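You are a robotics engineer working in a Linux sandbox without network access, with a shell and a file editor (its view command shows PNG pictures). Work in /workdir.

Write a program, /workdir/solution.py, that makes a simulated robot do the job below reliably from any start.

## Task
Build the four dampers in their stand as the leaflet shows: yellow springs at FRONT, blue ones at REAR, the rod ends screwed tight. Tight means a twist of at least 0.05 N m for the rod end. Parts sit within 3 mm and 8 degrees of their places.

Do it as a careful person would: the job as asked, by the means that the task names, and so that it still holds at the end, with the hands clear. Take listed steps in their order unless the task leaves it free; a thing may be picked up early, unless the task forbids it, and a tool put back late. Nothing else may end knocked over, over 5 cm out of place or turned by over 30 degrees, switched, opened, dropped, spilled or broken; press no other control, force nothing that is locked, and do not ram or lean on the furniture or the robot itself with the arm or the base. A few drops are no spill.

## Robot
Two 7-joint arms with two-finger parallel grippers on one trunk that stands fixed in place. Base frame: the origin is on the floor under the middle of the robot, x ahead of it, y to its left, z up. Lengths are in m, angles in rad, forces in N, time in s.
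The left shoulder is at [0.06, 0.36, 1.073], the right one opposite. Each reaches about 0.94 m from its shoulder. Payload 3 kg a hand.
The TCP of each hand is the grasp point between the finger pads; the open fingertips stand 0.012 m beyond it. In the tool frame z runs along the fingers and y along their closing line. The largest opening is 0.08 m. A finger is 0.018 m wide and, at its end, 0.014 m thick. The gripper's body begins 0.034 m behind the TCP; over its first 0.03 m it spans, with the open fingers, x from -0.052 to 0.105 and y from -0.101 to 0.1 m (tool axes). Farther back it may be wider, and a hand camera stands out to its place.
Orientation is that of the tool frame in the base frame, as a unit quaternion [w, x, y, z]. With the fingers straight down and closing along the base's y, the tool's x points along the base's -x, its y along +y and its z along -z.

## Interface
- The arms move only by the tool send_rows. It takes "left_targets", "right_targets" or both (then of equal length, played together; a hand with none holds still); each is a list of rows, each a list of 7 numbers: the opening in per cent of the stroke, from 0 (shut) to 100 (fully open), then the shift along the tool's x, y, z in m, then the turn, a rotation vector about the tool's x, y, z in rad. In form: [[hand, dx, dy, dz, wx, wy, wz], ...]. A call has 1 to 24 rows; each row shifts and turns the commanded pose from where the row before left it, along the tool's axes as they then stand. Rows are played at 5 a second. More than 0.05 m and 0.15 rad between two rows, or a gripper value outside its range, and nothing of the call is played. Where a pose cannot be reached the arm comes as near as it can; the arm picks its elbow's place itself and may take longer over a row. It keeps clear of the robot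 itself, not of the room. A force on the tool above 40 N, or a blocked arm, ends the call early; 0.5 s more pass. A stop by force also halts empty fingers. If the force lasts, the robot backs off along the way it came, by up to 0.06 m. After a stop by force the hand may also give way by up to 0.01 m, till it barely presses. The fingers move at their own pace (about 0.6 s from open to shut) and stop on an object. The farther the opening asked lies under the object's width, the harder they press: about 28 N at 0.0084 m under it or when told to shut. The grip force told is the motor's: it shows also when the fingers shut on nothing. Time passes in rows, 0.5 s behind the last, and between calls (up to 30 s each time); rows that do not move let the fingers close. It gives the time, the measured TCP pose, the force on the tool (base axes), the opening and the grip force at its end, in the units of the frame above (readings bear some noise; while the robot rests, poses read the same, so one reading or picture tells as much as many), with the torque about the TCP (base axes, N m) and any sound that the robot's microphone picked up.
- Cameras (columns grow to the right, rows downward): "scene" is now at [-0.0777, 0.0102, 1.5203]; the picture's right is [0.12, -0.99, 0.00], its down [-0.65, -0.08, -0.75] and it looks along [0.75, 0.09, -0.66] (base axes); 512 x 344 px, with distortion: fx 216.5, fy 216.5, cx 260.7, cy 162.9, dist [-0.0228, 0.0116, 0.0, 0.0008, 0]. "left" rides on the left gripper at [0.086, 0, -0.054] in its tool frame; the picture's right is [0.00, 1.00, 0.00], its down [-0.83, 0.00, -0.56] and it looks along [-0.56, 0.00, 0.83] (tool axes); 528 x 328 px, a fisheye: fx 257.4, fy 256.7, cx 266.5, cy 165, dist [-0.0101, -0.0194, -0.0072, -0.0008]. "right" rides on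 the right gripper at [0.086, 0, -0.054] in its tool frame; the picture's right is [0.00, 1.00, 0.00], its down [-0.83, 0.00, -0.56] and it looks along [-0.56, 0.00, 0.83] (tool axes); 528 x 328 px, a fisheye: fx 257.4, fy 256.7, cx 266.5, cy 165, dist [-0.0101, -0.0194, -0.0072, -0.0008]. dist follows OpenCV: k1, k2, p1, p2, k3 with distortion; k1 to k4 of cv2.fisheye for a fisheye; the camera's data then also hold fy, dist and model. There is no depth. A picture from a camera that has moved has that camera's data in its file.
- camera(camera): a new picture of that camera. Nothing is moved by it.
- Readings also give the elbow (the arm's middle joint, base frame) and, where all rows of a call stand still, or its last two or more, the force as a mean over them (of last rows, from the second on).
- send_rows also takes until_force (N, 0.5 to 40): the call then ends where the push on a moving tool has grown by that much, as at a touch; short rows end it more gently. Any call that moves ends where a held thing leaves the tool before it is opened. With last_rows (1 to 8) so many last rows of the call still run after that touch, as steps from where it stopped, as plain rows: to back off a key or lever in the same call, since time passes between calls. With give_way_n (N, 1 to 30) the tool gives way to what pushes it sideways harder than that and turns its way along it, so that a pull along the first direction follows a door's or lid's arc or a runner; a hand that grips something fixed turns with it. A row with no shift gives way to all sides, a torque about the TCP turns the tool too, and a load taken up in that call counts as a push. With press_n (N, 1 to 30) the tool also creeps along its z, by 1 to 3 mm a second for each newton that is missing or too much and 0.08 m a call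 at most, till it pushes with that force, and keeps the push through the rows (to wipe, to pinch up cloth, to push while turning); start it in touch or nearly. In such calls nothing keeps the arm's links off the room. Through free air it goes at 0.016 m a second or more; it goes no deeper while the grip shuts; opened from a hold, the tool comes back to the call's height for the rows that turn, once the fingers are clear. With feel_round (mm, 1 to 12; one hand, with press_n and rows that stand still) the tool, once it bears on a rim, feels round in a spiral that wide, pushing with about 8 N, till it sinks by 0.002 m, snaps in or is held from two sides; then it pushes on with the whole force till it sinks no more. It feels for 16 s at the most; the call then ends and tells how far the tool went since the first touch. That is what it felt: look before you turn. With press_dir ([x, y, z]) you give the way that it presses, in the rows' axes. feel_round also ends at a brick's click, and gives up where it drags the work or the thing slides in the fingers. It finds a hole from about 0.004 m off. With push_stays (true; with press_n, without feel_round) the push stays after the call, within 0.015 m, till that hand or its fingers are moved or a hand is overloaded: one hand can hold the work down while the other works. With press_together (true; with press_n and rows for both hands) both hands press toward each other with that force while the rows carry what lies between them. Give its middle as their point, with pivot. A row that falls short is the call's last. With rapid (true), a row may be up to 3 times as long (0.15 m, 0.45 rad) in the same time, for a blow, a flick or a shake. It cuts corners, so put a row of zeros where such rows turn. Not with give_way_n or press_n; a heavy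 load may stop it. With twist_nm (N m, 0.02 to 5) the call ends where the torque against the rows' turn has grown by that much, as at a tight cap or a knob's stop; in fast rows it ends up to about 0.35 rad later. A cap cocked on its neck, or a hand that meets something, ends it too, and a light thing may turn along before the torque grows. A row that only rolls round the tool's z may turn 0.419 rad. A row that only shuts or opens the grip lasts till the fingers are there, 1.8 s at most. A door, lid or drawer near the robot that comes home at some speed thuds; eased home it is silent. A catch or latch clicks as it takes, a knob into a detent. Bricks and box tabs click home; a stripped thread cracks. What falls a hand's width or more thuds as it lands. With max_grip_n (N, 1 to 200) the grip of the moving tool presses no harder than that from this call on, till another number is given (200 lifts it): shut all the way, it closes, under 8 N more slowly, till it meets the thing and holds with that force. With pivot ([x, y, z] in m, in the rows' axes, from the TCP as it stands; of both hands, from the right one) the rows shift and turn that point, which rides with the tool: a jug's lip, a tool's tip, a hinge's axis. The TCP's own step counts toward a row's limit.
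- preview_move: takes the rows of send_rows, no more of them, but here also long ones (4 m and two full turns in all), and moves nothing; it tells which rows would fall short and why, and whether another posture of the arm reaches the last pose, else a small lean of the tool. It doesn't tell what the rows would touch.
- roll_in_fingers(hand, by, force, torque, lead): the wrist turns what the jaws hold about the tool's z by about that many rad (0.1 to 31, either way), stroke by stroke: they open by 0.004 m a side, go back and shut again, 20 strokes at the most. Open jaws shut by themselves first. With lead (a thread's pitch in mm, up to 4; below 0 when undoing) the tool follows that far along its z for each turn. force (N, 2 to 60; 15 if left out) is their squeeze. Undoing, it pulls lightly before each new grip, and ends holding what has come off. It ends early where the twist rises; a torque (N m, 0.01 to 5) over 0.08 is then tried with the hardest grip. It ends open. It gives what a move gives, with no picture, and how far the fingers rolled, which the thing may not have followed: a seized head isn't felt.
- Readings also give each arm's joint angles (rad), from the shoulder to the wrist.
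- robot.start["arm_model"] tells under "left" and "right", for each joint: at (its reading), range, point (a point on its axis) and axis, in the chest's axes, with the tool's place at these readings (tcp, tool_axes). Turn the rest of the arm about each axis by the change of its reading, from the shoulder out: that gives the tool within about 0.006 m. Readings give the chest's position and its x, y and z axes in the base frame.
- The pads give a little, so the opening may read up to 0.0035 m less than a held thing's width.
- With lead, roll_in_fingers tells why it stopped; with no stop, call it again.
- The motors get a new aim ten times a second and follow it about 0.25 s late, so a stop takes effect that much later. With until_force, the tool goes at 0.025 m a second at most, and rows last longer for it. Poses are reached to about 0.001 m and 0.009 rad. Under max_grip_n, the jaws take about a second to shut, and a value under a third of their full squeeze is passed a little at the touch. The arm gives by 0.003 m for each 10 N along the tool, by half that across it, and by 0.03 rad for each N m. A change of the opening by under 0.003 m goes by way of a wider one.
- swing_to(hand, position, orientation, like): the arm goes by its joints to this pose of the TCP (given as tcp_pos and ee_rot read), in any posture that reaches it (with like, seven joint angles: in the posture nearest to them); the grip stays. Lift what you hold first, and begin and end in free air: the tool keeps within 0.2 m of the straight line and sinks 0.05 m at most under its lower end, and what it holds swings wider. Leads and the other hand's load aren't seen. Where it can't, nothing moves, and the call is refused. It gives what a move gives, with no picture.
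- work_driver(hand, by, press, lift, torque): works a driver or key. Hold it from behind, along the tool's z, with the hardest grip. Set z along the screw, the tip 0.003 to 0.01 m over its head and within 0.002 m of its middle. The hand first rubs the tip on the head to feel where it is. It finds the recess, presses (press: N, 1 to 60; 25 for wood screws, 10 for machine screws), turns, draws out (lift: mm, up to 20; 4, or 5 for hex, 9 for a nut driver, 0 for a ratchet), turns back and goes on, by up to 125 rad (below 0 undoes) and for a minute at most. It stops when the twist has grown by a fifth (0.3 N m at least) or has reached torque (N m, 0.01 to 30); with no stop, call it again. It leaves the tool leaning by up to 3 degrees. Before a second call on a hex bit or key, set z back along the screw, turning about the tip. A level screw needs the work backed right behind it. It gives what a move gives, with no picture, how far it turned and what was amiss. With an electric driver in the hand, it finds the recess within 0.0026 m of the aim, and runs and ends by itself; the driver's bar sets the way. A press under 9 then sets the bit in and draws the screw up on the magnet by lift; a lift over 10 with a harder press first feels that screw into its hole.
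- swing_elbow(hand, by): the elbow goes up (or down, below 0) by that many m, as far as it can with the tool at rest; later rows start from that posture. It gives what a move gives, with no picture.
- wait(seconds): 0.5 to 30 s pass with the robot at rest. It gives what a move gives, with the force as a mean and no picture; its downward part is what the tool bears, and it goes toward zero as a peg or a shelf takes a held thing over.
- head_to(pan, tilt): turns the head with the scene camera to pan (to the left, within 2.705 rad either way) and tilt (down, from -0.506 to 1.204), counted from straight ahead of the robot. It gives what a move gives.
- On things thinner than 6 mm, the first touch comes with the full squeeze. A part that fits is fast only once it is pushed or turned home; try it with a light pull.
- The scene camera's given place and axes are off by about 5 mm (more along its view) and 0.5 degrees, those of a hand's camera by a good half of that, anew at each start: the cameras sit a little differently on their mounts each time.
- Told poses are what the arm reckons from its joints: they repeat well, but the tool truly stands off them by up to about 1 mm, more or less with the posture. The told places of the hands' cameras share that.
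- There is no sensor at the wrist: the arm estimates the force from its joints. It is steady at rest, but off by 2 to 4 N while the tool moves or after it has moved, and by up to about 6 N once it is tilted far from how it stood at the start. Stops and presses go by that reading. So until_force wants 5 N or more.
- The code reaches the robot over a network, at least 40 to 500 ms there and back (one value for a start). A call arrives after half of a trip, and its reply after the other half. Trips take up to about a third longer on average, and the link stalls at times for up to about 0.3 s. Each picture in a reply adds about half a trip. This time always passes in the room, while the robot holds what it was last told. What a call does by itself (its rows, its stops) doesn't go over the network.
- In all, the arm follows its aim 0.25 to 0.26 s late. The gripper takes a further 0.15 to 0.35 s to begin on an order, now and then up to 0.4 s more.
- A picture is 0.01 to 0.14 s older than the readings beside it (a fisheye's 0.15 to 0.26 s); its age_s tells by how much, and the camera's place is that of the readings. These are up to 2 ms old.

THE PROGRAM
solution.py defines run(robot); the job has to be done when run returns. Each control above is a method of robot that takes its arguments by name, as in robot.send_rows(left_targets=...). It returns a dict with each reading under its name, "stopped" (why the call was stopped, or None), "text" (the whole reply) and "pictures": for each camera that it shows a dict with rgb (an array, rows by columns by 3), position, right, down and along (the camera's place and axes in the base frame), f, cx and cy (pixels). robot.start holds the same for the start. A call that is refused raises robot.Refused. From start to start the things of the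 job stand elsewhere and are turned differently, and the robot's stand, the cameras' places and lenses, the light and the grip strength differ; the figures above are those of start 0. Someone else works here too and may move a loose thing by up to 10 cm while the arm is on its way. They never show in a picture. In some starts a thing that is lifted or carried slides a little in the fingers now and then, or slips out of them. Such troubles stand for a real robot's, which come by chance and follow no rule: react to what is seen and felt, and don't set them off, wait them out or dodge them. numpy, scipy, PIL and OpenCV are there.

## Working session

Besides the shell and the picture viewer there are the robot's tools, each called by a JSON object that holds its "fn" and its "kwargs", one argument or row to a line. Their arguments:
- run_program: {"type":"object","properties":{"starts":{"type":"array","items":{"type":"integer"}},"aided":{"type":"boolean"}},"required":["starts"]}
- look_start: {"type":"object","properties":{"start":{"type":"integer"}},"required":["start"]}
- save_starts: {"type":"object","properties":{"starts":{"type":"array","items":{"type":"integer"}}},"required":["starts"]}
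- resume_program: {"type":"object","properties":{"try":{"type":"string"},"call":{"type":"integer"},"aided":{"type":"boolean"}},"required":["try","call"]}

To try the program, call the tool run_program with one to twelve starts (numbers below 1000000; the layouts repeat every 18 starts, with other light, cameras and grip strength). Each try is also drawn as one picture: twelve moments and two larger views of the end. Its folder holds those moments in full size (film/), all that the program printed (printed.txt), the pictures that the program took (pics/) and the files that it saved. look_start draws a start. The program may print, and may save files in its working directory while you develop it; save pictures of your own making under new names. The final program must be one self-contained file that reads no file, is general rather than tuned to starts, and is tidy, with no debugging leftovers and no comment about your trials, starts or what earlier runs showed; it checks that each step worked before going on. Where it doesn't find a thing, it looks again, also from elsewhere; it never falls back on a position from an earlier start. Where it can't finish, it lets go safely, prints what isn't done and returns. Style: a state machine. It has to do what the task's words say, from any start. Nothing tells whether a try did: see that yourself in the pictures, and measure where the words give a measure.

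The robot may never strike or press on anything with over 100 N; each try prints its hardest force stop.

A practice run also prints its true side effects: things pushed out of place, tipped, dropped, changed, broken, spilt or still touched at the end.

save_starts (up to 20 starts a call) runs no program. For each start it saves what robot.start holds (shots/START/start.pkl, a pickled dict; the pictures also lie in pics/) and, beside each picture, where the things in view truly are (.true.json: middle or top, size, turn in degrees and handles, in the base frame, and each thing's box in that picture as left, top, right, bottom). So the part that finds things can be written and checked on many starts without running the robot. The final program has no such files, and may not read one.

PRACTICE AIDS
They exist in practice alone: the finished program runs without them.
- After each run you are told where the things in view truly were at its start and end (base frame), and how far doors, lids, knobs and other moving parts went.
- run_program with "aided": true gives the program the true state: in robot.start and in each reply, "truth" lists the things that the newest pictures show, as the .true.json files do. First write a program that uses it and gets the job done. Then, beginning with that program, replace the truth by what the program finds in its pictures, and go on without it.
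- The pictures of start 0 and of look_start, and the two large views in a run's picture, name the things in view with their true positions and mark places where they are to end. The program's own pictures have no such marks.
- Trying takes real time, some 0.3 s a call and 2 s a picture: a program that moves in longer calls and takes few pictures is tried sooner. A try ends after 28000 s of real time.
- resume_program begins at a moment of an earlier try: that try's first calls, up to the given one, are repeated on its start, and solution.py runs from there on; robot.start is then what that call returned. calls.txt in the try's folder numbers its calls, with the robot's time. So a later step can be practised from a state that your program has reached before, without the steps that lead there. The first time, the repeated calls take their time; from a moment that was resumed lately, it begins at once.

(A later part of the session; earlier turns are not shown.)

View /workdir/tmp/end057_left.png

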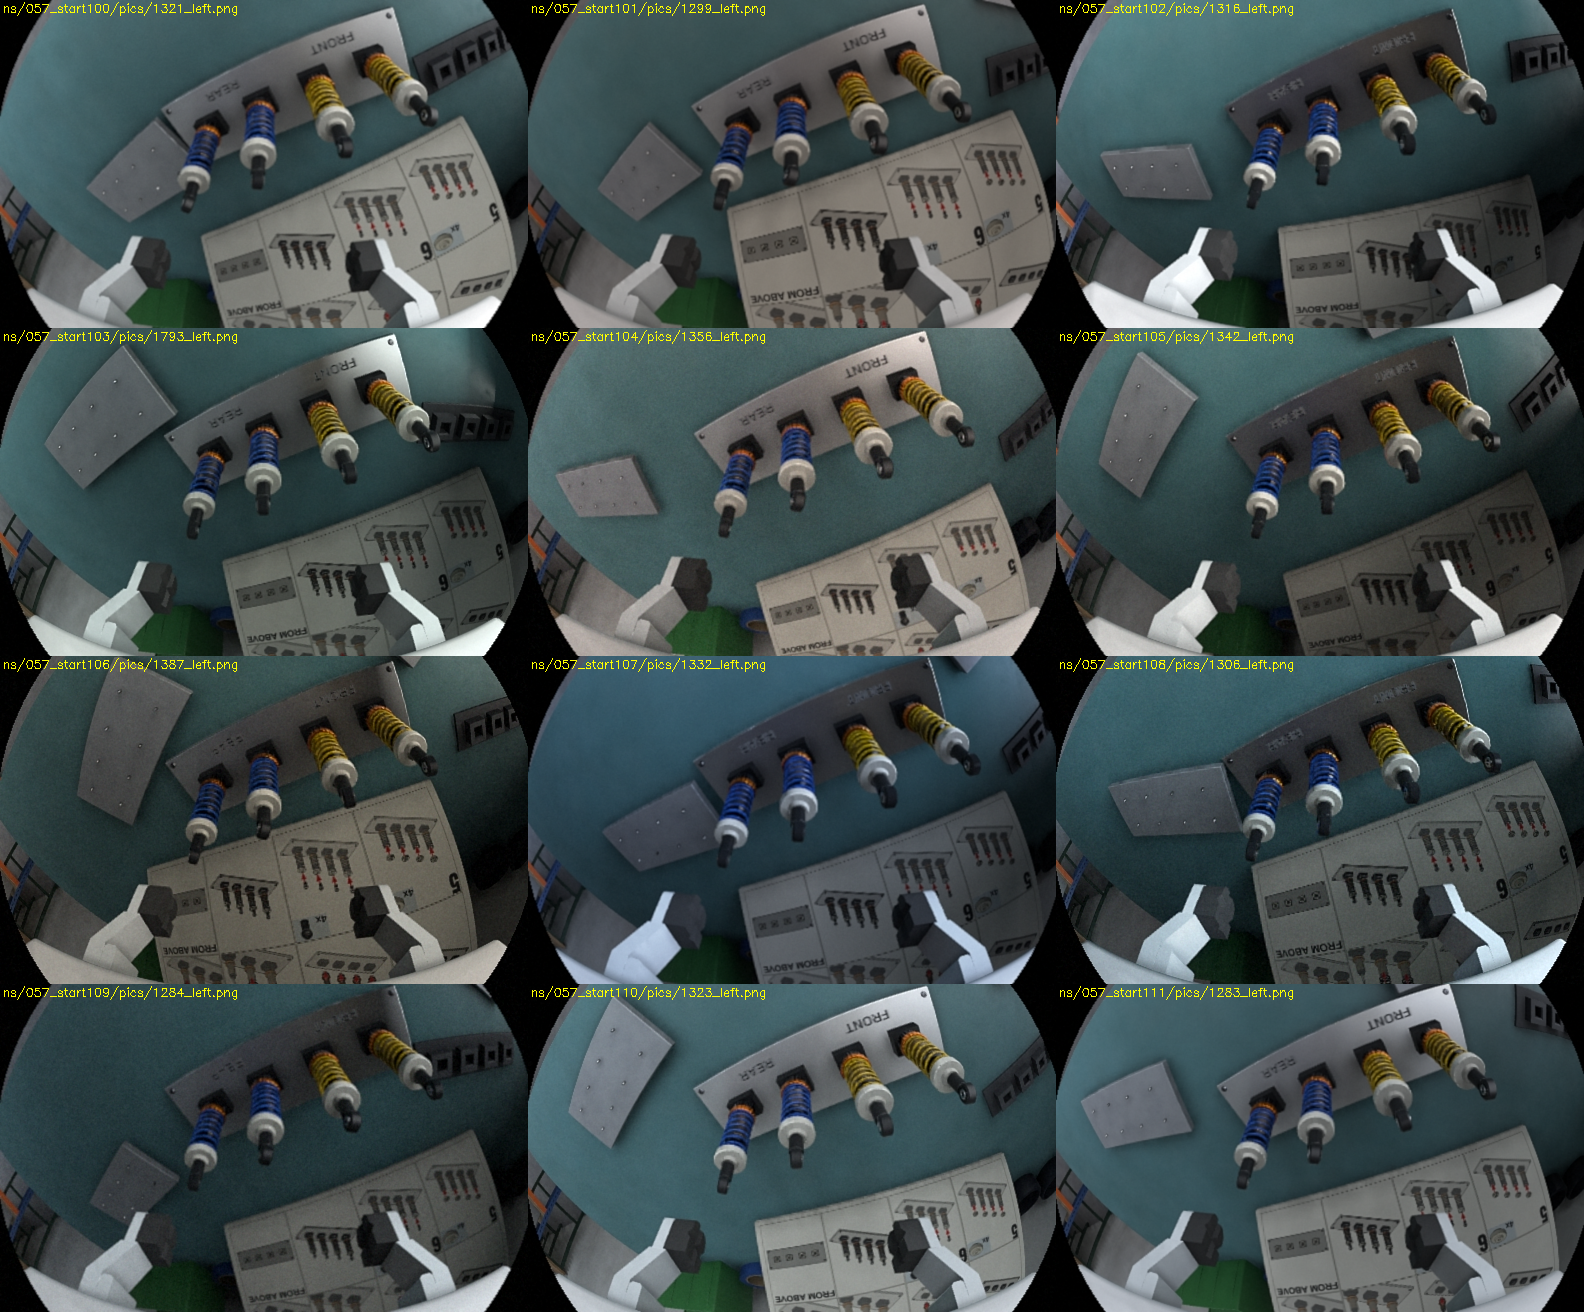

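```bash
cd /workdir && sed -n 520,1546p solution.py | head -560
```

```text
    strength = cv2.dilate(blobs(views, grid, int(colour), max(2 * radius, 0.013)), np.ones((TILE, TILE)))
    tiles = (slice(TILE // 2, None, TILE),) * 2
    found = []
    for spot in grid[tiles][strength[tiles] > 0.15]:
        guesses = [pose.posed(pose.foot + (spot - pose.at(height)) * [1, 1, 0]) for pose in poses]
        guess = best_match(views, guesses, shifts_within(np.array([1, 1, 0]) * TILE * GRID_STEP / 2, 0.0013))
        if guess.confirmed():
            found.append(fit_part(views, guess, np.array([0.003, 0.003, 0.0007, 0.005, 0.005, 0.3]), pivot=height))
    found.sort(key=lambda part: -part.match)
    return [part for k, part in enumerate(found)
            if all(np.linalg.norm(part.at(height) - other.at(height)) > 0.02 for other in found[:k])]


def measure_stray(views, guess):
    """Measures a part that was spotted outside its tray, from closer views."""
    middle = guess.length / 2
    tips = (-0.3, -0.15, 0, 0.15, 0.3) if guess.lies() else (0,)
    poses = [guess.turned(turn(UP * yaw) @ turn(guess.axes[:, 0] * tip), middle)
             for yaw in np.arange(-0.3, 0.31, 0.1) for tip in tips]
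    poses += [pose.turned(turn(UP * np.pi), middle) for pose in poses]
    part = best_match(views, poses, shifts_within((0.008, 0.008, 0.007), 0.001) + UP * 0.003)
    tip = 0.1 if guess.lies() else 0.005
    part = fit_part(views, part, np.array([0.002, 0.002, 0.002, tip, tip, 0.1]), pivot=middle)
    return best_match(views, part.spins(18, np.pi), np.zeros((1, 3)))


def find_again(view, part):
    """Looks for a part where it has been seen, and else near there."""
    spread = np.array([0.002, 0.002, 0.0002, 0.002, 0.002, 0.05 * part.lies()])
    for reach in (0.0015, 0.006):
        found = best_match([view], [part], shifts_within((reach, reach, 0), 0.0005))
        found = fit_part([view], found, spread, pivot=part.length / 2)
        if found.clear(1.1):
            break
    return found


def find_in_fingers(view, part, frame, pivot):
    """Looks for a held part: as it was gripped, else slid down, else also tipped about the grip."""
    shifts, slides = shifts_within((0, 0.001, 0.001), 0.0005, frame), np.arange(-0.004, 0.025, 0.002)
    tips = np.arange(-6, 7) * 0.05 if part.length > 0.03 else [0]
    slides = slides[slides < part.length - pivot + 0.011]
    found, best = part, best_match([view], [part], shifts).match
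    for angles, margin in (([0], 0.06), (tips, 0.1)):
        poses = [part.turned(turn(frame[:, 1] * angle), pivot) for angle in angles]
        other = best_match([view], [pose.posed(pose.at(-slide)) for pose in poses for slide in slides], shifts)
        if other.match > best + margin:
            found, best = other, other.match
    spread = np.array([0.0004, 0.0005, 0.0003 if found is part else 0.002, 0.01, 0.0005 / max(pivot, 0.01), 0.0])
    return fit_part([view], found, spread, frame, pivot)


def rose_with_hand(before, after, part):
    """Whether a part has kept its place in the picture rather than on the bench, while the hand rose."""
    points = part.hull()[:, None] + shifts_within((0.003, 0.003, 0), 0.0015)
    first, stayed, followed = (view.sample(view.project(spots), WHITE) for view, spots in
                               ((before, points), (after, points), (after, points + after.place - before.place)))
    return np.abs(followed - first).mean() < np.abs(stayed - first).mean()


def measure_lug(view, body):
    """Gives a body turned about its axis as a view from below shows its lug."""
    found = Underside(body)
    for half in ((0.003, 0.006, 0.003), (0.002, 0.002, 0.002)):
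        found = best_match([view], found.spins(24, np.pi), shifts_within(half, 0.0005))
        found = fit_part([view], found, np.array([0.001, 0.001, 0.001, 0.03, 0.03, 0.3]), body.axes)
    seen = found.axes[:, 0] @ body.axes
    return body.turned(turn(body.axes[:, 2] * np.arctan2(seen[1], seen[0])))


def find_on_damper(views, seat, hinge):
    """Looks for a part on a damper that may lean about a hinge, from its seat up to where it goes on."""
    entry, middle = seat.spec.entry, seat.length / 2
    poses = [pose.turned(turn(lean), hinge[2] - seat.foot[2]) for lean in shifts_within((0.49, 0.49, 0), 0.07)
             for pose in seat.spins(3 if seat.kind == "rod end" else 1, np.pi) if np.linalg.norm(lean) < 0.5]
    part = best_match(views, poses, shifts_within((0.0036, 0.0036, entry / 2 + 0.005), 0.0012) + UP * entry / 2)
    return fit_part(views, part, np.array([0.002, 0.002, 0.002, 0.03, 0.03, 0.1]), pivot=middle)


def tray_row(parts, pegs):
    """Those of the parts that stand in one row of a tray, turned along it; a lone body is turned like its peg."""
    parts = [part for part in parts if part.clear(0.8)]
    rows = [parts[:1]]
    for first, last in combinations(parts, 2):
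        step = TRAY_PITCH * unit(last.foot - first.foot)
        count = round(np.linalg.norm(last.foot - first.foot) / TRAY_PITCH)
        if count <= 3:
            rows.append([part for k in range(count + 1) for part in parts
                         if np.linalg.norm(part.foot - first.foot - k * step) < 0.006])
    # Two clear parts vouch for fainter ones in their row.
    rows = [[part for part in row if part.clear() or sum(other.clear() for other in row) > 1] for row in rows]
    row = max(rows, key=lambda members: sum(part.match ** 3 for part in members))
    if len(row) < 2:
        return [part.posed(part.foot, peg.axes) for part, peg in product(row, pegs)
                if part.kind == "body" and np.linalg.norm(part.foot - peg.foot) < 0.01][:1] or row
    along = row[-1].foot - row[0].foot
    return [part.posed(part.foot, turn(UP * np.arctan2(along[1], along[0]))) for part in row]


# ---------------------------------------------------------------- the arms

class Trouble(Exception):
    """A step did not work."""


class Arm:
    """One arm. Rows count from the commanded pose, so that pose is tracked here as aim and axes."""

    def __init__(self, robot, hand):
        self.robot, self.hand, self.reply = robot, hand, robot.start
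        self.aim, self.axes = self.pose()
        self.opening = min(self.width(), STROKE)
        self.shoulder = np.add(robot.start["chest position"], [0.06, 0.36 * SIDE[hand], 0.0])
        self.mount = np.zeros(6)
        self.misses = []  # the poses at which a pick has not succeeded

    def read(self, name):
        return self.reply[f"{self.hand}_{name}"]

    def pose(self):
        return np.array(self.read("tcp_pos")), Rotation.from_quat(np.roll(self.read("ee_rot"), -1)).as_matrix()

    def width(self):
        return self.read("gripper_width")

    def holds(self, grasp):
        return self.opening + 0.001 < self.width() < grasp.opening - 0.005 and self.read("grasp_force") > 3

    def look(self):
        return View(self.robot.camera(camera=self.hand)["pictures"][self.hand], self.mount, self.width())

    def azimuth(self, place):
        return np.arctan2(place[1] - self.shoulder[1], place[0] - self.shoulder[0])

    def middle_yaw(self, place):
        """The tool's yaw at which the wrist is in the middle of its range."""
        return self.azimuth(place) - WRIST_MIDDLE * SIDE[self.hand]

    def slack(self, place, axes):
        """How much of the arm's length is to spare at this pose."""
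        wrist = (place - self.shoulder) @ axes - [0.0, 0.0, 0.207]
        return 0.7194 - np.hypot(np.hypot(*wrist[:2]) - 0.088, wrist[2])

    def yaw_of(self, place, axes):
        """The yaw of these tool axes, counted within the wrist's range."""
        middle = self.middle_yaw(place)
        return middle + wrap(np.arctan2(-axes[0, 1] - axes[1, 0], axes[1, 1] - axes[0, 0]) - middle)

    def play(self, rows, **options):
        """Plays rows of shift and turn; tells whether they ran to their end."""
        for first in range(0, len(rows), 24):
            batch = np.round(rows[first:first + 24], 4)
            targets = [[float(100 * self.opening / STROKE), *row] for row in batch.tolist()]
            self.reply = self.robot.send_rows(**{f"{self.hand}_targets": targets}, **options)
            if self.reply["stopped"]:
                self.aim, self.axes = self.pose()
                return False
            for row in batch:
                self.aim, self.axes = self.aim + self.axes @ row[:3], self.axes @ turn(row[3:])
        return True

    def attitude(self, place, axes):
        """Tool axes as a tilt about the base's x and y, and a yaw."""
        return turn_vector(tipped(-axes[:, 2])) + UP * self.yaw_of(place, axes)

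    def turning(self, place, axes, count):
        """The tool's axes at count steps from the aim to a pose, by the way round that the wrist can take."""
        attitudes = np.linspace(self.attitude(self.aim, self.axes), self.attitude(place, axes), count + 1)
        return [turn([x, y, 0]) @ tool_axes(yaw) for x, y, yaw in attitudes]

    def push(self, place, axes=None, step=0.002, swing=0.05, **options):
        """Aims straight at a pose, whatever the hand touches; tells whether nothing stopped it."""
        axes = self.axes if axes is None else axes
        shift, spin = place - self.aim, self.attitude(place, axes) - self.attitude(self.aim, self.axes)
        count = int(max(np.linalg.norm(shift) / step, np.linalg.norm(spin) / swing)) + 1
        way = self.turning(place, axes, count)
        rows = [np.r_[shift @ now / count, turn_vector(now.T @ then)] for now, then in zip(way, way[1:])]
        return self.play(rows + [np.zeros(6)], **options)

    def move(self, place, axes=None, step=0.035, swing=0.12, **options):
        """Goes straight to a pose through free air and checks that it got there."""
        axes = self.axes if axes is None else axes
        for _ in range(3):
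            blocked = not self.push(place, axes, step, swing, **options) and "held thing" not in self.reply["stopped"]
            reached, reached_axes = self.pose()
            if np.linalg.norm(self.read("contact_force")) < 8:
                # The arm follows in small steps: only a miss beyond these is wholly an error of the tracking.
                self.aim = reached - 0.7 * np.clip(reached - self.aim, -0.0007, 0.0007)
                self.axes = reached_axes @ turn(-0.7 * np.clip(turn_vector(self.axes.T @ reached_axes), -0.006, 0.006))
            else:
                blocked = True
            if np.linalg.norm(reached - place) < 0.005 and np.linalg.norm(turn_vector(axes.T @ reached_axes)) < 0.05:
                return
            if blocked:
                break
        raise Trouble(f"the {self.hand} hand did not get to {np.round(place, 3)}")

    def settle(self, place, axes=None, step=0.01):
        """Moves to a pose as exactly as the arm can."""
        for _ in range(3):
            self.move(place, axes, step)
            if np.abs(self.pose()[0] - place).max() < 0.0006:
                break

    def rise(self):
        if self.aim[2] < CARRY_HEIGHT - 0.005:
            self.move(np.r_[self.aim[:2], CARRY_HEIGHT], step=0.012)

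    def raise_elbow(self):
        """Keeps the forearm away from the room's side."""
        with suppress(self.robot.Refused):
            self.reply = self.robot.swing_elbow(hand=self.hand, by=0.2)

    def travel(self, place, axes):
        """Goes to a pose over the top of everything on the bench."""
        self.rise()
        self.move(np.r_[place[:2], max(place[2], CARRY_HEIGHT)], axes)
        if place[2] < CARRY_HEIGHT:
            self.move(place, axes, step=0.015)

    def park(self):
        """Goes aside, and puts the elbow back into its first posture."""
        place, axes = np.array([0.5, 0.45 * SIDE[self.hand], 1.0]), tool_axes(0, 0.1)
        if np.linalg.norm(self.aim - place) < 0.01:
            return
        self.travel(place, axes)
        self.reply = self.robot.swing_to(hand=self.hand, position=place.tolist(),
                                         orientation=np.roll(Rotation.from_matrix(axes).as_quat(), 1).tolist(),
                                         like=list(self.robot.start[f"{self.hand}_joint angles"]))
        self.aim, self.axes = self.pose()

    def lower(self, place, feel_from=0.0):
        """Lowers what is held until it rests, about at this place. Tells how much higher that is."""
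        for height in np.r_[np.arange(feel_from, 0, -0.0015), np.arange(-1, -6, -1) * MM]:
            free = self.push(place + UP * height, step=0.004, until_force=14)
            if not free or self.pose()[0][2] - self.aim[2] > (0.002 if height > 0 else 0.0016):
                break
        return self.pose()[0][2] - place[2]

    def roll(self, angle):
        """Turns the tool about its z; tells how far it got."""
        before, count = self.yaw_of(self.aim, self.axes), int(abs(angle) / 0.25) + 1
        self.play([[0, 0, 0, 0, 0, angle / count]] * count)
        return before - self.yaw_of(self.aim, self.axes)

    def set_jaws(self, opening):
        self.opening = opening
        for _ in range(2):
            if self.play([np.zeros(6)] * 8):
                break

    def set_gap(self, gap):
        """Sets the jaws like a spanner. Jaws that stop short of their order would clamp at the first touch."""
        for attempt in range(8):
            self.set_jaws(gap + 0.006 + 0.001 * attempt)
            self.set_jaws(gap + 0.0003 * (attempt % 3))
            if gap - 0.0006 < self.width() < self.opening:
                break

    def twist(self):
        """The torque on an eye that prises the jaws apart."""
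        width = min(self.width(), EYE_DIAGONAL)
        lever = np.sqrt(EYE_DIAGONAL ** 2 - width ** 2) + 0.2 * width
        return self.read("grasp_force") * lever if width > self.opening else 0.0


# ---------------------------------------------------------------- planning a grasp

class Grasp(namedtuple("Grasp", "cost hand part goal place axes opening")):
    """Takes a part to a goal. place and axes are the hand's pose in the part's own frame."""

    def hand_at(self, part):
        return part.foot + part.axes @ self.place, part.axes @ self.axes


def cheapest(grasps):
    return min(grasps, key=lambda grasp: grasp.cost)


def hand_boxes(opening):
    """The hand's shape in the tool frame, as rows of x from, to; |y| from, to; z from, to."""
    half = opening / 2
    return np.array([
        [-0.022, 0.022, 0, 0.102, -0.1, -0.034], [-0.052, -0.028, 0, 0.016, -0.083, -0.043],
        [0.07, 0.105, 0, 0.022, -0.08, -0.046], [0, 0.09, 0, 0.015, -0.11, -0.065],
        [-0.05, 0.05, 0, 0.05, -0.27, -0.1], [-0.012, 0.012, half, half + 0.026, -0.034, -0.018],
        [-0.011, 0.011, half, half + 0.02, -0.018, -0.01], [-0.009, 0.009, half, half + 0.014, -0.01, 0.012]])


def hand_hull(place, axes, opening):
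    """Points all over a hand at this pose."""
    shares = shifts_within((0.5, 0.5, 0.5), 1 / 6) + 0.5
    points = np.concatenate([box[::2] + shares * (box[1::2] - box[::2]) for box in hand_boxes(opening)])
    return place + np.r_[points, points * [1, -1, 1]] @ axes.T


def clearance(place, axes, opening, points):
    """The least distance, up to a centimetre, between the hand at this pose and the points or the bench."""
    boxes = hand_boxes(opening)
    up = np.array([axes[2, 0], -abs(axes[2, 1]), axes[2, 2]])
    least = place[2] + np.minimum(boxes[:, ::2] * up, boxes[:, 1::2] * up).sum(1).min() - BENCH_MIDDLE[2] + 0.003
    local = (points - place) @ axes
    local = local[local[:, 2] < 0.022]
    local[:, 1] = np.abs(local[:, 1])
    gaps = np.maximum(boxes[:, None, ::2] - local, local - boxes[:, None, 1::2])
    distances = np.linalg.norm(np.maximum(gaps, 0), axis=-1) + np.minimum(gaps.max(-1), 0)
    return distances.min(initial=min(least, 0.01))


def pose_cost(arm, place, axes, opening, obstacles):
    """How bad a pose of the hand is."""
    slack = min(arm.slack(place, axes), arm.slack(np.r_[place[:2], CARRY_HEIGHT], axes))
    yaw, tilt = arm.yaw_of(place, axes), np.arccos(np.clip(-axes[2, 2], -1, 1))
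    sideways = abs(axes[:, 2] @ heading(arm.azimuth(place) + np.pi / 2))
    if slack < 0.012 or abs(yaw - arm.middle_yaw(place)) > 2.65 - sideways:
        return np.inf
    gap = clearance(place, axes, opening, obstacles)
    misses = sum(np.linalg.norm(place - spot) < 0.006 and np.linalg.norm(axes - way) < 0.4 for spot, way in arm.misses)
    return (max(0.005 - gap, 0) * 1000 + max(0.001 - gap, 0) * 20000 + max(0.025 - slack, 0) * 100
            + 0.3 * yaw ** 2 + tilt + tilt ** 2 + 8 * sideways ** 2 + 8 * misses ** 2)


def fingertip_depth(pitch):
    return 0.012 * np.cos(pitch) + 0.009 * abs(np.sin(pitch))


def top_grips(part, offered=False):
    """The ways to hold a part from its top, each as cost, place, axes and opening."""
    count = 36 if part.kind != "rod end" else 4 if offered else 2
    for lift, pitch, k in product((0, 0.005) if offered else (0,), np.arange(0, 0.51, 0.1), range(count)):
        place = part.at(part.spec.grip + lift + fingertip_depth(pitch) - fingertip_depth(0))
        yield 600 * lift, place, part.axes @ tool_axes(2 * np.pi * k / count, pitch), part.spec.jaws[0]


def fallen_grips(part, height, most_pitch, skew=0.0):
    """The ways to take up a fallen part at this height on its axis. Jaws that close askew turn it."""
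    floor, spot = max(part.hull()[:, 2].min(), BENCH_MIDDLE[2]), part.at(height)
    usual, thickness, _ = part.spec.jaws
    yaws = part.bearing() + np.array([0, np.pi]) if part.lies() else middles(0, 2 * np.pi, 12)
    lifts = (0, 0.007) if part.length > 0.03 else (0,)
    across, along = np.cos(skew), abs(np.sin(skew))
    span = min((thickness + 0.018 * along) / across, thickness * across + part.length * along)
    for yaw, pitch, lift in product(yaws, np.arange(-most_pitch, most_pitch + 0.01, 0.1), lifts):
        place = np.r_[spot[:2], max(spot[2], floor + 0.0015 + lift + fingertip_depth(pitch))]
        yield 400 * lift, place, tool_axes(yaw + skew, pitch), np.clip(usual + span - thickness, usual, STROKE)


def skew_cost(part, skew, obstacles):
    """How bad it is if closing jaws swing a fallen part round: it must not shove a tray."""
    walls = obstacles[obstacles[:, 2] > part.hull()[:, 2].min() + 0.004, :2]
    swung = part.turned(turn(UP * (skew if abs(skew) < 1.2 else 0.0)), part.length / 2)
    before, after = (np.mean(cdist(pose.hull()[:, :2], walls).min(1) < 0.007) for pose in (part, swung))
    return 3 * abs(skew) + 500 * max(after - before, 0)


def rate_grips(arm, part, grips, obstacles):
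    """The grips as grasps that have no goal yet, the best first."""
    return sorted((Grasp(cost + pose_cost(arm, place, axes, opening, obstacles), arm.hand, part, None,
                         (place - part.foot) @ part.axes, part.axes.T @ axes, opening)
                   for cost, place, axes, opening in grips), key=lambda grasp: grasp.cost)


def plan_grasp(arm, part, grips, goals, obstacles, at_part=None):
    """The grip that leaves the hand most room at the part, where there may be other obstacles, and at a goal."""
    grasps, known = rate_grips(arm, part, grips, obstacles if at_part is None else at_part), {}
    best = grasps[0]._replace(cost=np.inf)
    for grasp, goal in product(grasps, goals):
        if grasp.cost >= min(best.cost, WORST_COST):
            break
        place, axes = grasp.hand_at(goal)
        key = tuple(np.round(np.r_[place, axes.ravel(), grasp.opening], 3))
        if key not in known:
            known[key] = pose_cost(arm, place, axes, grasp.opening, obstacles)
        best = cheapest([best, grasp._replace(cost=grasp.cost + known[key], goal=goal)])
    return best


# ---------------------------------------------------------------- the job

class Job:
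    """The state machine. Each state is a method that gives the next state."""

    def __init__(self, robot):
        self.robot = robot
        self.arms = {hand: Arm(robot, hand) for hand in HANDS}
        self.arm = self.arms["left"]
        self.stand = {}  # the stand's x, y, z and yaw, as each arm sees them
        self.step = STEPS[0]
        self.done = set()
        self.setbacks = Counter()
        self.stock = []  # the parts seen on the bench
        self.pegs = []  # the parts as they have stood in their trays
        self.grasp = None
        self.after_pick = None  # the state that takes over the picked part
        self.held = None  # the part between the fingers, in the tool frame
        self.eye = None  # the rod end that is being screwed down

    def run(self):
        state = self.find_stand
        while state:
            try:
                state = state()
            except (Trouble, self.robot.Refused) as trouble:
                print(f"{state.__name__}: {trouble}")
                if state == self.finish:
                    break
                self.setbacks[self.step] += 1
                state = self.recover if self.setbacks[self.step] < PATIENCE + 4 else self.finish
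        for what, socket in STEPS:
            if (what, socket) not in self.done:
                print(f"Not done: {what} of damper {socket + 1}, counted from FRONT.")
        if len(self.done) == len(STEPS):
            print("All four dampers are built and tight.")

    # ------------------------------------------------------------ what is where

    def seat(self, kind, socket, view=None):
        """A part where it belongs. A view ties that place to the arm's present posture."""
        stand = self.stand[self.arm.hand]
        if view:
            seen, _, share = fit_stand([view], stand, STAND_ONLY)
            stand = seen if share > 0.45 else stand
        axes = turn(UP * (stand[3] + np.pi / 2))
        return Part(kind, stand[:3] + axes @ [(1.5 - socket) * SOCKET_PITCH, 0, KINDS[kind].seat], axes)

    def built(self, socket):
        """The kinds in a socket, from the bottom up."""
        return list(takewhile(lambda kind: (kind, socket) in self.done, DAMPERS[socket]))

    def obstacles(self, part, open_socket=None):
        """Points of all that a hand with this part must miss, but for what stands in one socket."""
        stand = self.stand[self.arm.hand]
        plate = shifts_within(PLATE_HALF * [1, 1, 0], 0.0104, turn(UP * stand[3])) - 2 * BLOCK_HALF[2] * UP
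        leaflet = BENCH_MIDDLE + [BENCH_HALF[0] + 0.01, 0, 0.15] + shifts_within((0, 0.22, 0.15), 0.02)
        points = [stand[:3] + plate, leaflet]
        points += [other.hull() for other in self.stock if other is not part]
        for peg in self.pegs:
            if not part.stands() or np.linalg.norm(peg.foot - part.foot) > 0.15:
                base = np.r_[peg.foot[:2], BENCH_MIDDLE[2] + TRAY_HEIGHT]
                points += [base + shifts_within((1, 1, 0), 1 / 3, peg.axes * TRAY_RIM), [base + UP * TRAY_HEIGHT]]
        for socket in range(4):
            points.append(self.seat("body", socket).at(-KINDS["body"].seat) + shifts_within((0.013, 0.013, 0), 0.013))
            points += [self.seat(kind, socket).hull() for kind in self.built(socket) if socket != open_socket]
        return np.concatenate(points)

    def hand_for(self, place):
        """The arm that reaches a place more easily."""
        return max(HANDS, key=lambda hand: self.arms[hand].slack(place, tool_axes()))

    # ------------------------------------------------------------ looking

    def survey(self):
        """Pictures of this arm's half of the bench, from other places after each setback."""
        side, attempt, views = SIDE[self.arm.hand], self.setbacks[self.step], []
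        self.arm.rise()
        self.arm.opening = STROKE
        for ahead, aside, yaw in ((-0.155, 0.36, 0.0), (-0.04, 0.26, -0.3), (-0.12, 0.1, 0.0)):
            place = BENCH_MIDDLE + [ahead, aside * side, 0.24] + 0.04 * min(attempt, 1) * heading(2.4 * attempt)
            self.arm.travel(place, tool_axes(yaw * side + 0.4 * np.sin(2 * attempt), 0.05))
            views.append(self.arm.look())
        return views

    def look_at_stand(self, stand):
        """Pictures of the stand with the camera turned and tilted in several ways."""
        side, views = SIDE[self.arm.hand], []
        for yaw, pitch, back in ((0, 0.4, 0.09), (0.9, 0, 0.02), (0, -0.15, 0.03), (-1.3, 0.2, 0.05), (-2.4, 0, 0.01)):
            place = stand[:3] + [-0.01, 0.02 * side, 0.135] - back * heading(yaw * side)
            self.arm.move(place, tool_axes(yaw * side, pitch))
            views.append(self.arm.look())
        return views

    def without_dampers(self, views):
        """Blinds views to what is built already."""
        for view, socket in product(views, range(4)):
            if self.built(socket):
                body = self.seat("body", socket)
                view.hide(body.at(0.0045) + shifts_within((1, 1, 1), 1, body.axes * [0.017, 0.015, BLOCK_HALF[2]]))
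                view.hide(stack(self.built(socket), body).hull(0.004))
        return views

    def without_known(self, views):
        """Blinds views also to the parts in the trays."""
        for view, part in product(views, self.stock):
            view.hide(part.hull(0.002))
        return self.without_dampers(views)

    def spot(self, views, sample, floor, leans):
        middle = BENCH_MIDDLE + [0, 0.45 * BENCH_HALF[1] * SIDE[self.arm.hand], 0]
        return spot_parts(views, resting_poses(sample, floor, leans), middle, BENCH_HALF * [1, 0.55])

    def take_stock(self, hand):
        """Notes the parts in the trays on one side of the bench. Gives the views."""
        self.use(hand)
        views = self.without_dampers(self.survey())
        self.stock = [part for part in self.stock if part.spec.hand != hand]
        for kind in KINDS:
            if KINDS[kind].hand == hand and any(step[0] == kind and step not in self.done for step in STEPS):
                taken = [part.foot for part in self.stock] + [self.seat("body", socket).foot for socket in range(4)]
                parts = self.spot(views, Part(kind), self.stand[hand][2] + KINDS[kind].tray, [0])
                self.stock += tray_row([part for part in parts if cdist([part.foot], taken).min() > 0.03], self.pegs)
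        self.pegs += [part for part in self.stock
                      if all(np.linalg.norm(part.foot - peg.foot) > 0.01 for peg in self.pegs)]
        return views

    def look_round(self, place):
        """Pictures of a place from three sides."""
        arm, views = self.arm, []
        arm.rise()
        arm.opening = STROKE
        for yaw in arm.azimuth(place) + np.array([-0.9, 0, 0.9]) + 0.3 * np.sin(2 * self.setbacks[self.step]):
            spot, axes = np.r_[place[:2], CARRY_HEIGHT] - 0.015 * heading(yaw), tool_axes(yaw, 0.1)
            arm.travel(spot - heading(arm.azimuth(spot)) * max(0.02 - arm.slack(spot, axes), 0), axes)
            views.append(arm.look())
        return views

    def top_part(self, kinds, hinge):
        """The uppermost of these kinds that is seen on the step's damper, or None."""
        socket, views = self.step[1], self.look_round(hinge)
        parts = [find_on_damper(views, self.seat(kind, socket), hinge) for kind in kinds]
        if len(parts) > 2 and not parts[1].clear(0.45):  # nothing stays up without the spring
            del parts[1:]
        return next((part for part in parts[::-1] if part.clear(0.7 if (part.kind, socket) in self.done else 1)), None)

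    def next_seat(self, kind, socket, view):
        """Where a part goes on the damper as it stands in this view, which has to be about upright."""
        seat, below = self.seat(kind, socket, view), self.built(socket)
        if below:
            damper = stack(below, seat)
            found = best_match([view], [damper], shifts_within((0.0015, 0.0015, 0), 0.0005))
            if found.match < 0.45 and view.sees(damper.hull()).mean() > 0.7:
                raise Trouble("the damper does not stand upright")
        if "cup" in below:
            cup = stack(["cup"], seat)
            found = best_match([view], [cup], shifts_within((0.002, 0.002, 0), 0.0005))
            found = fit_part([view], found, np.array([0.001, 0.001, 0.0002, 0.01, 0.01, 0.0]))
            if found.confirmed():
                return seat.posed(seat.foot + 0.7 * (found.foot - cup.foot) * [1, 1, 0])
        return seat

    def measure_held(self, view):
        """Finds how the part sits in the fingers: it may have slid or tipped since it was taken."""
        place, axes = self.arm.pose()
        part = self.held.posed(place - axes @ self.grasp.axes.T @ self.grasp.place, axes @ self.grasp.axes.T)
        frame = turn(UP * self.arm.yaw_of(place, axes))
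        pivot = (place - part.foot) @ part.axes[:, 2]
        if part.kind == "cup":
            part = Part("cup", part.foot, part.axes, shape=HELD_CUP)
        found = find_in_fingers(view, part, frame, pivot)
        if found.match > 0.35:
            self.note_held(found)

    # ------------------------------------------------------------ handling

    def use(self, hand):
        """Gives the bench to one arm."""
        self.arm, other = self.arms[hand], self.arms[OTHER[hand]]
        if np.linalg.norm(other.aim - self.arm.aim) < 0.15:
            other.set_jaws(self.grasp.opening)
            other.move(other.aim - 0.04 * other.axes[:, 2], step=0.01)
            other.raise_elbow()
```

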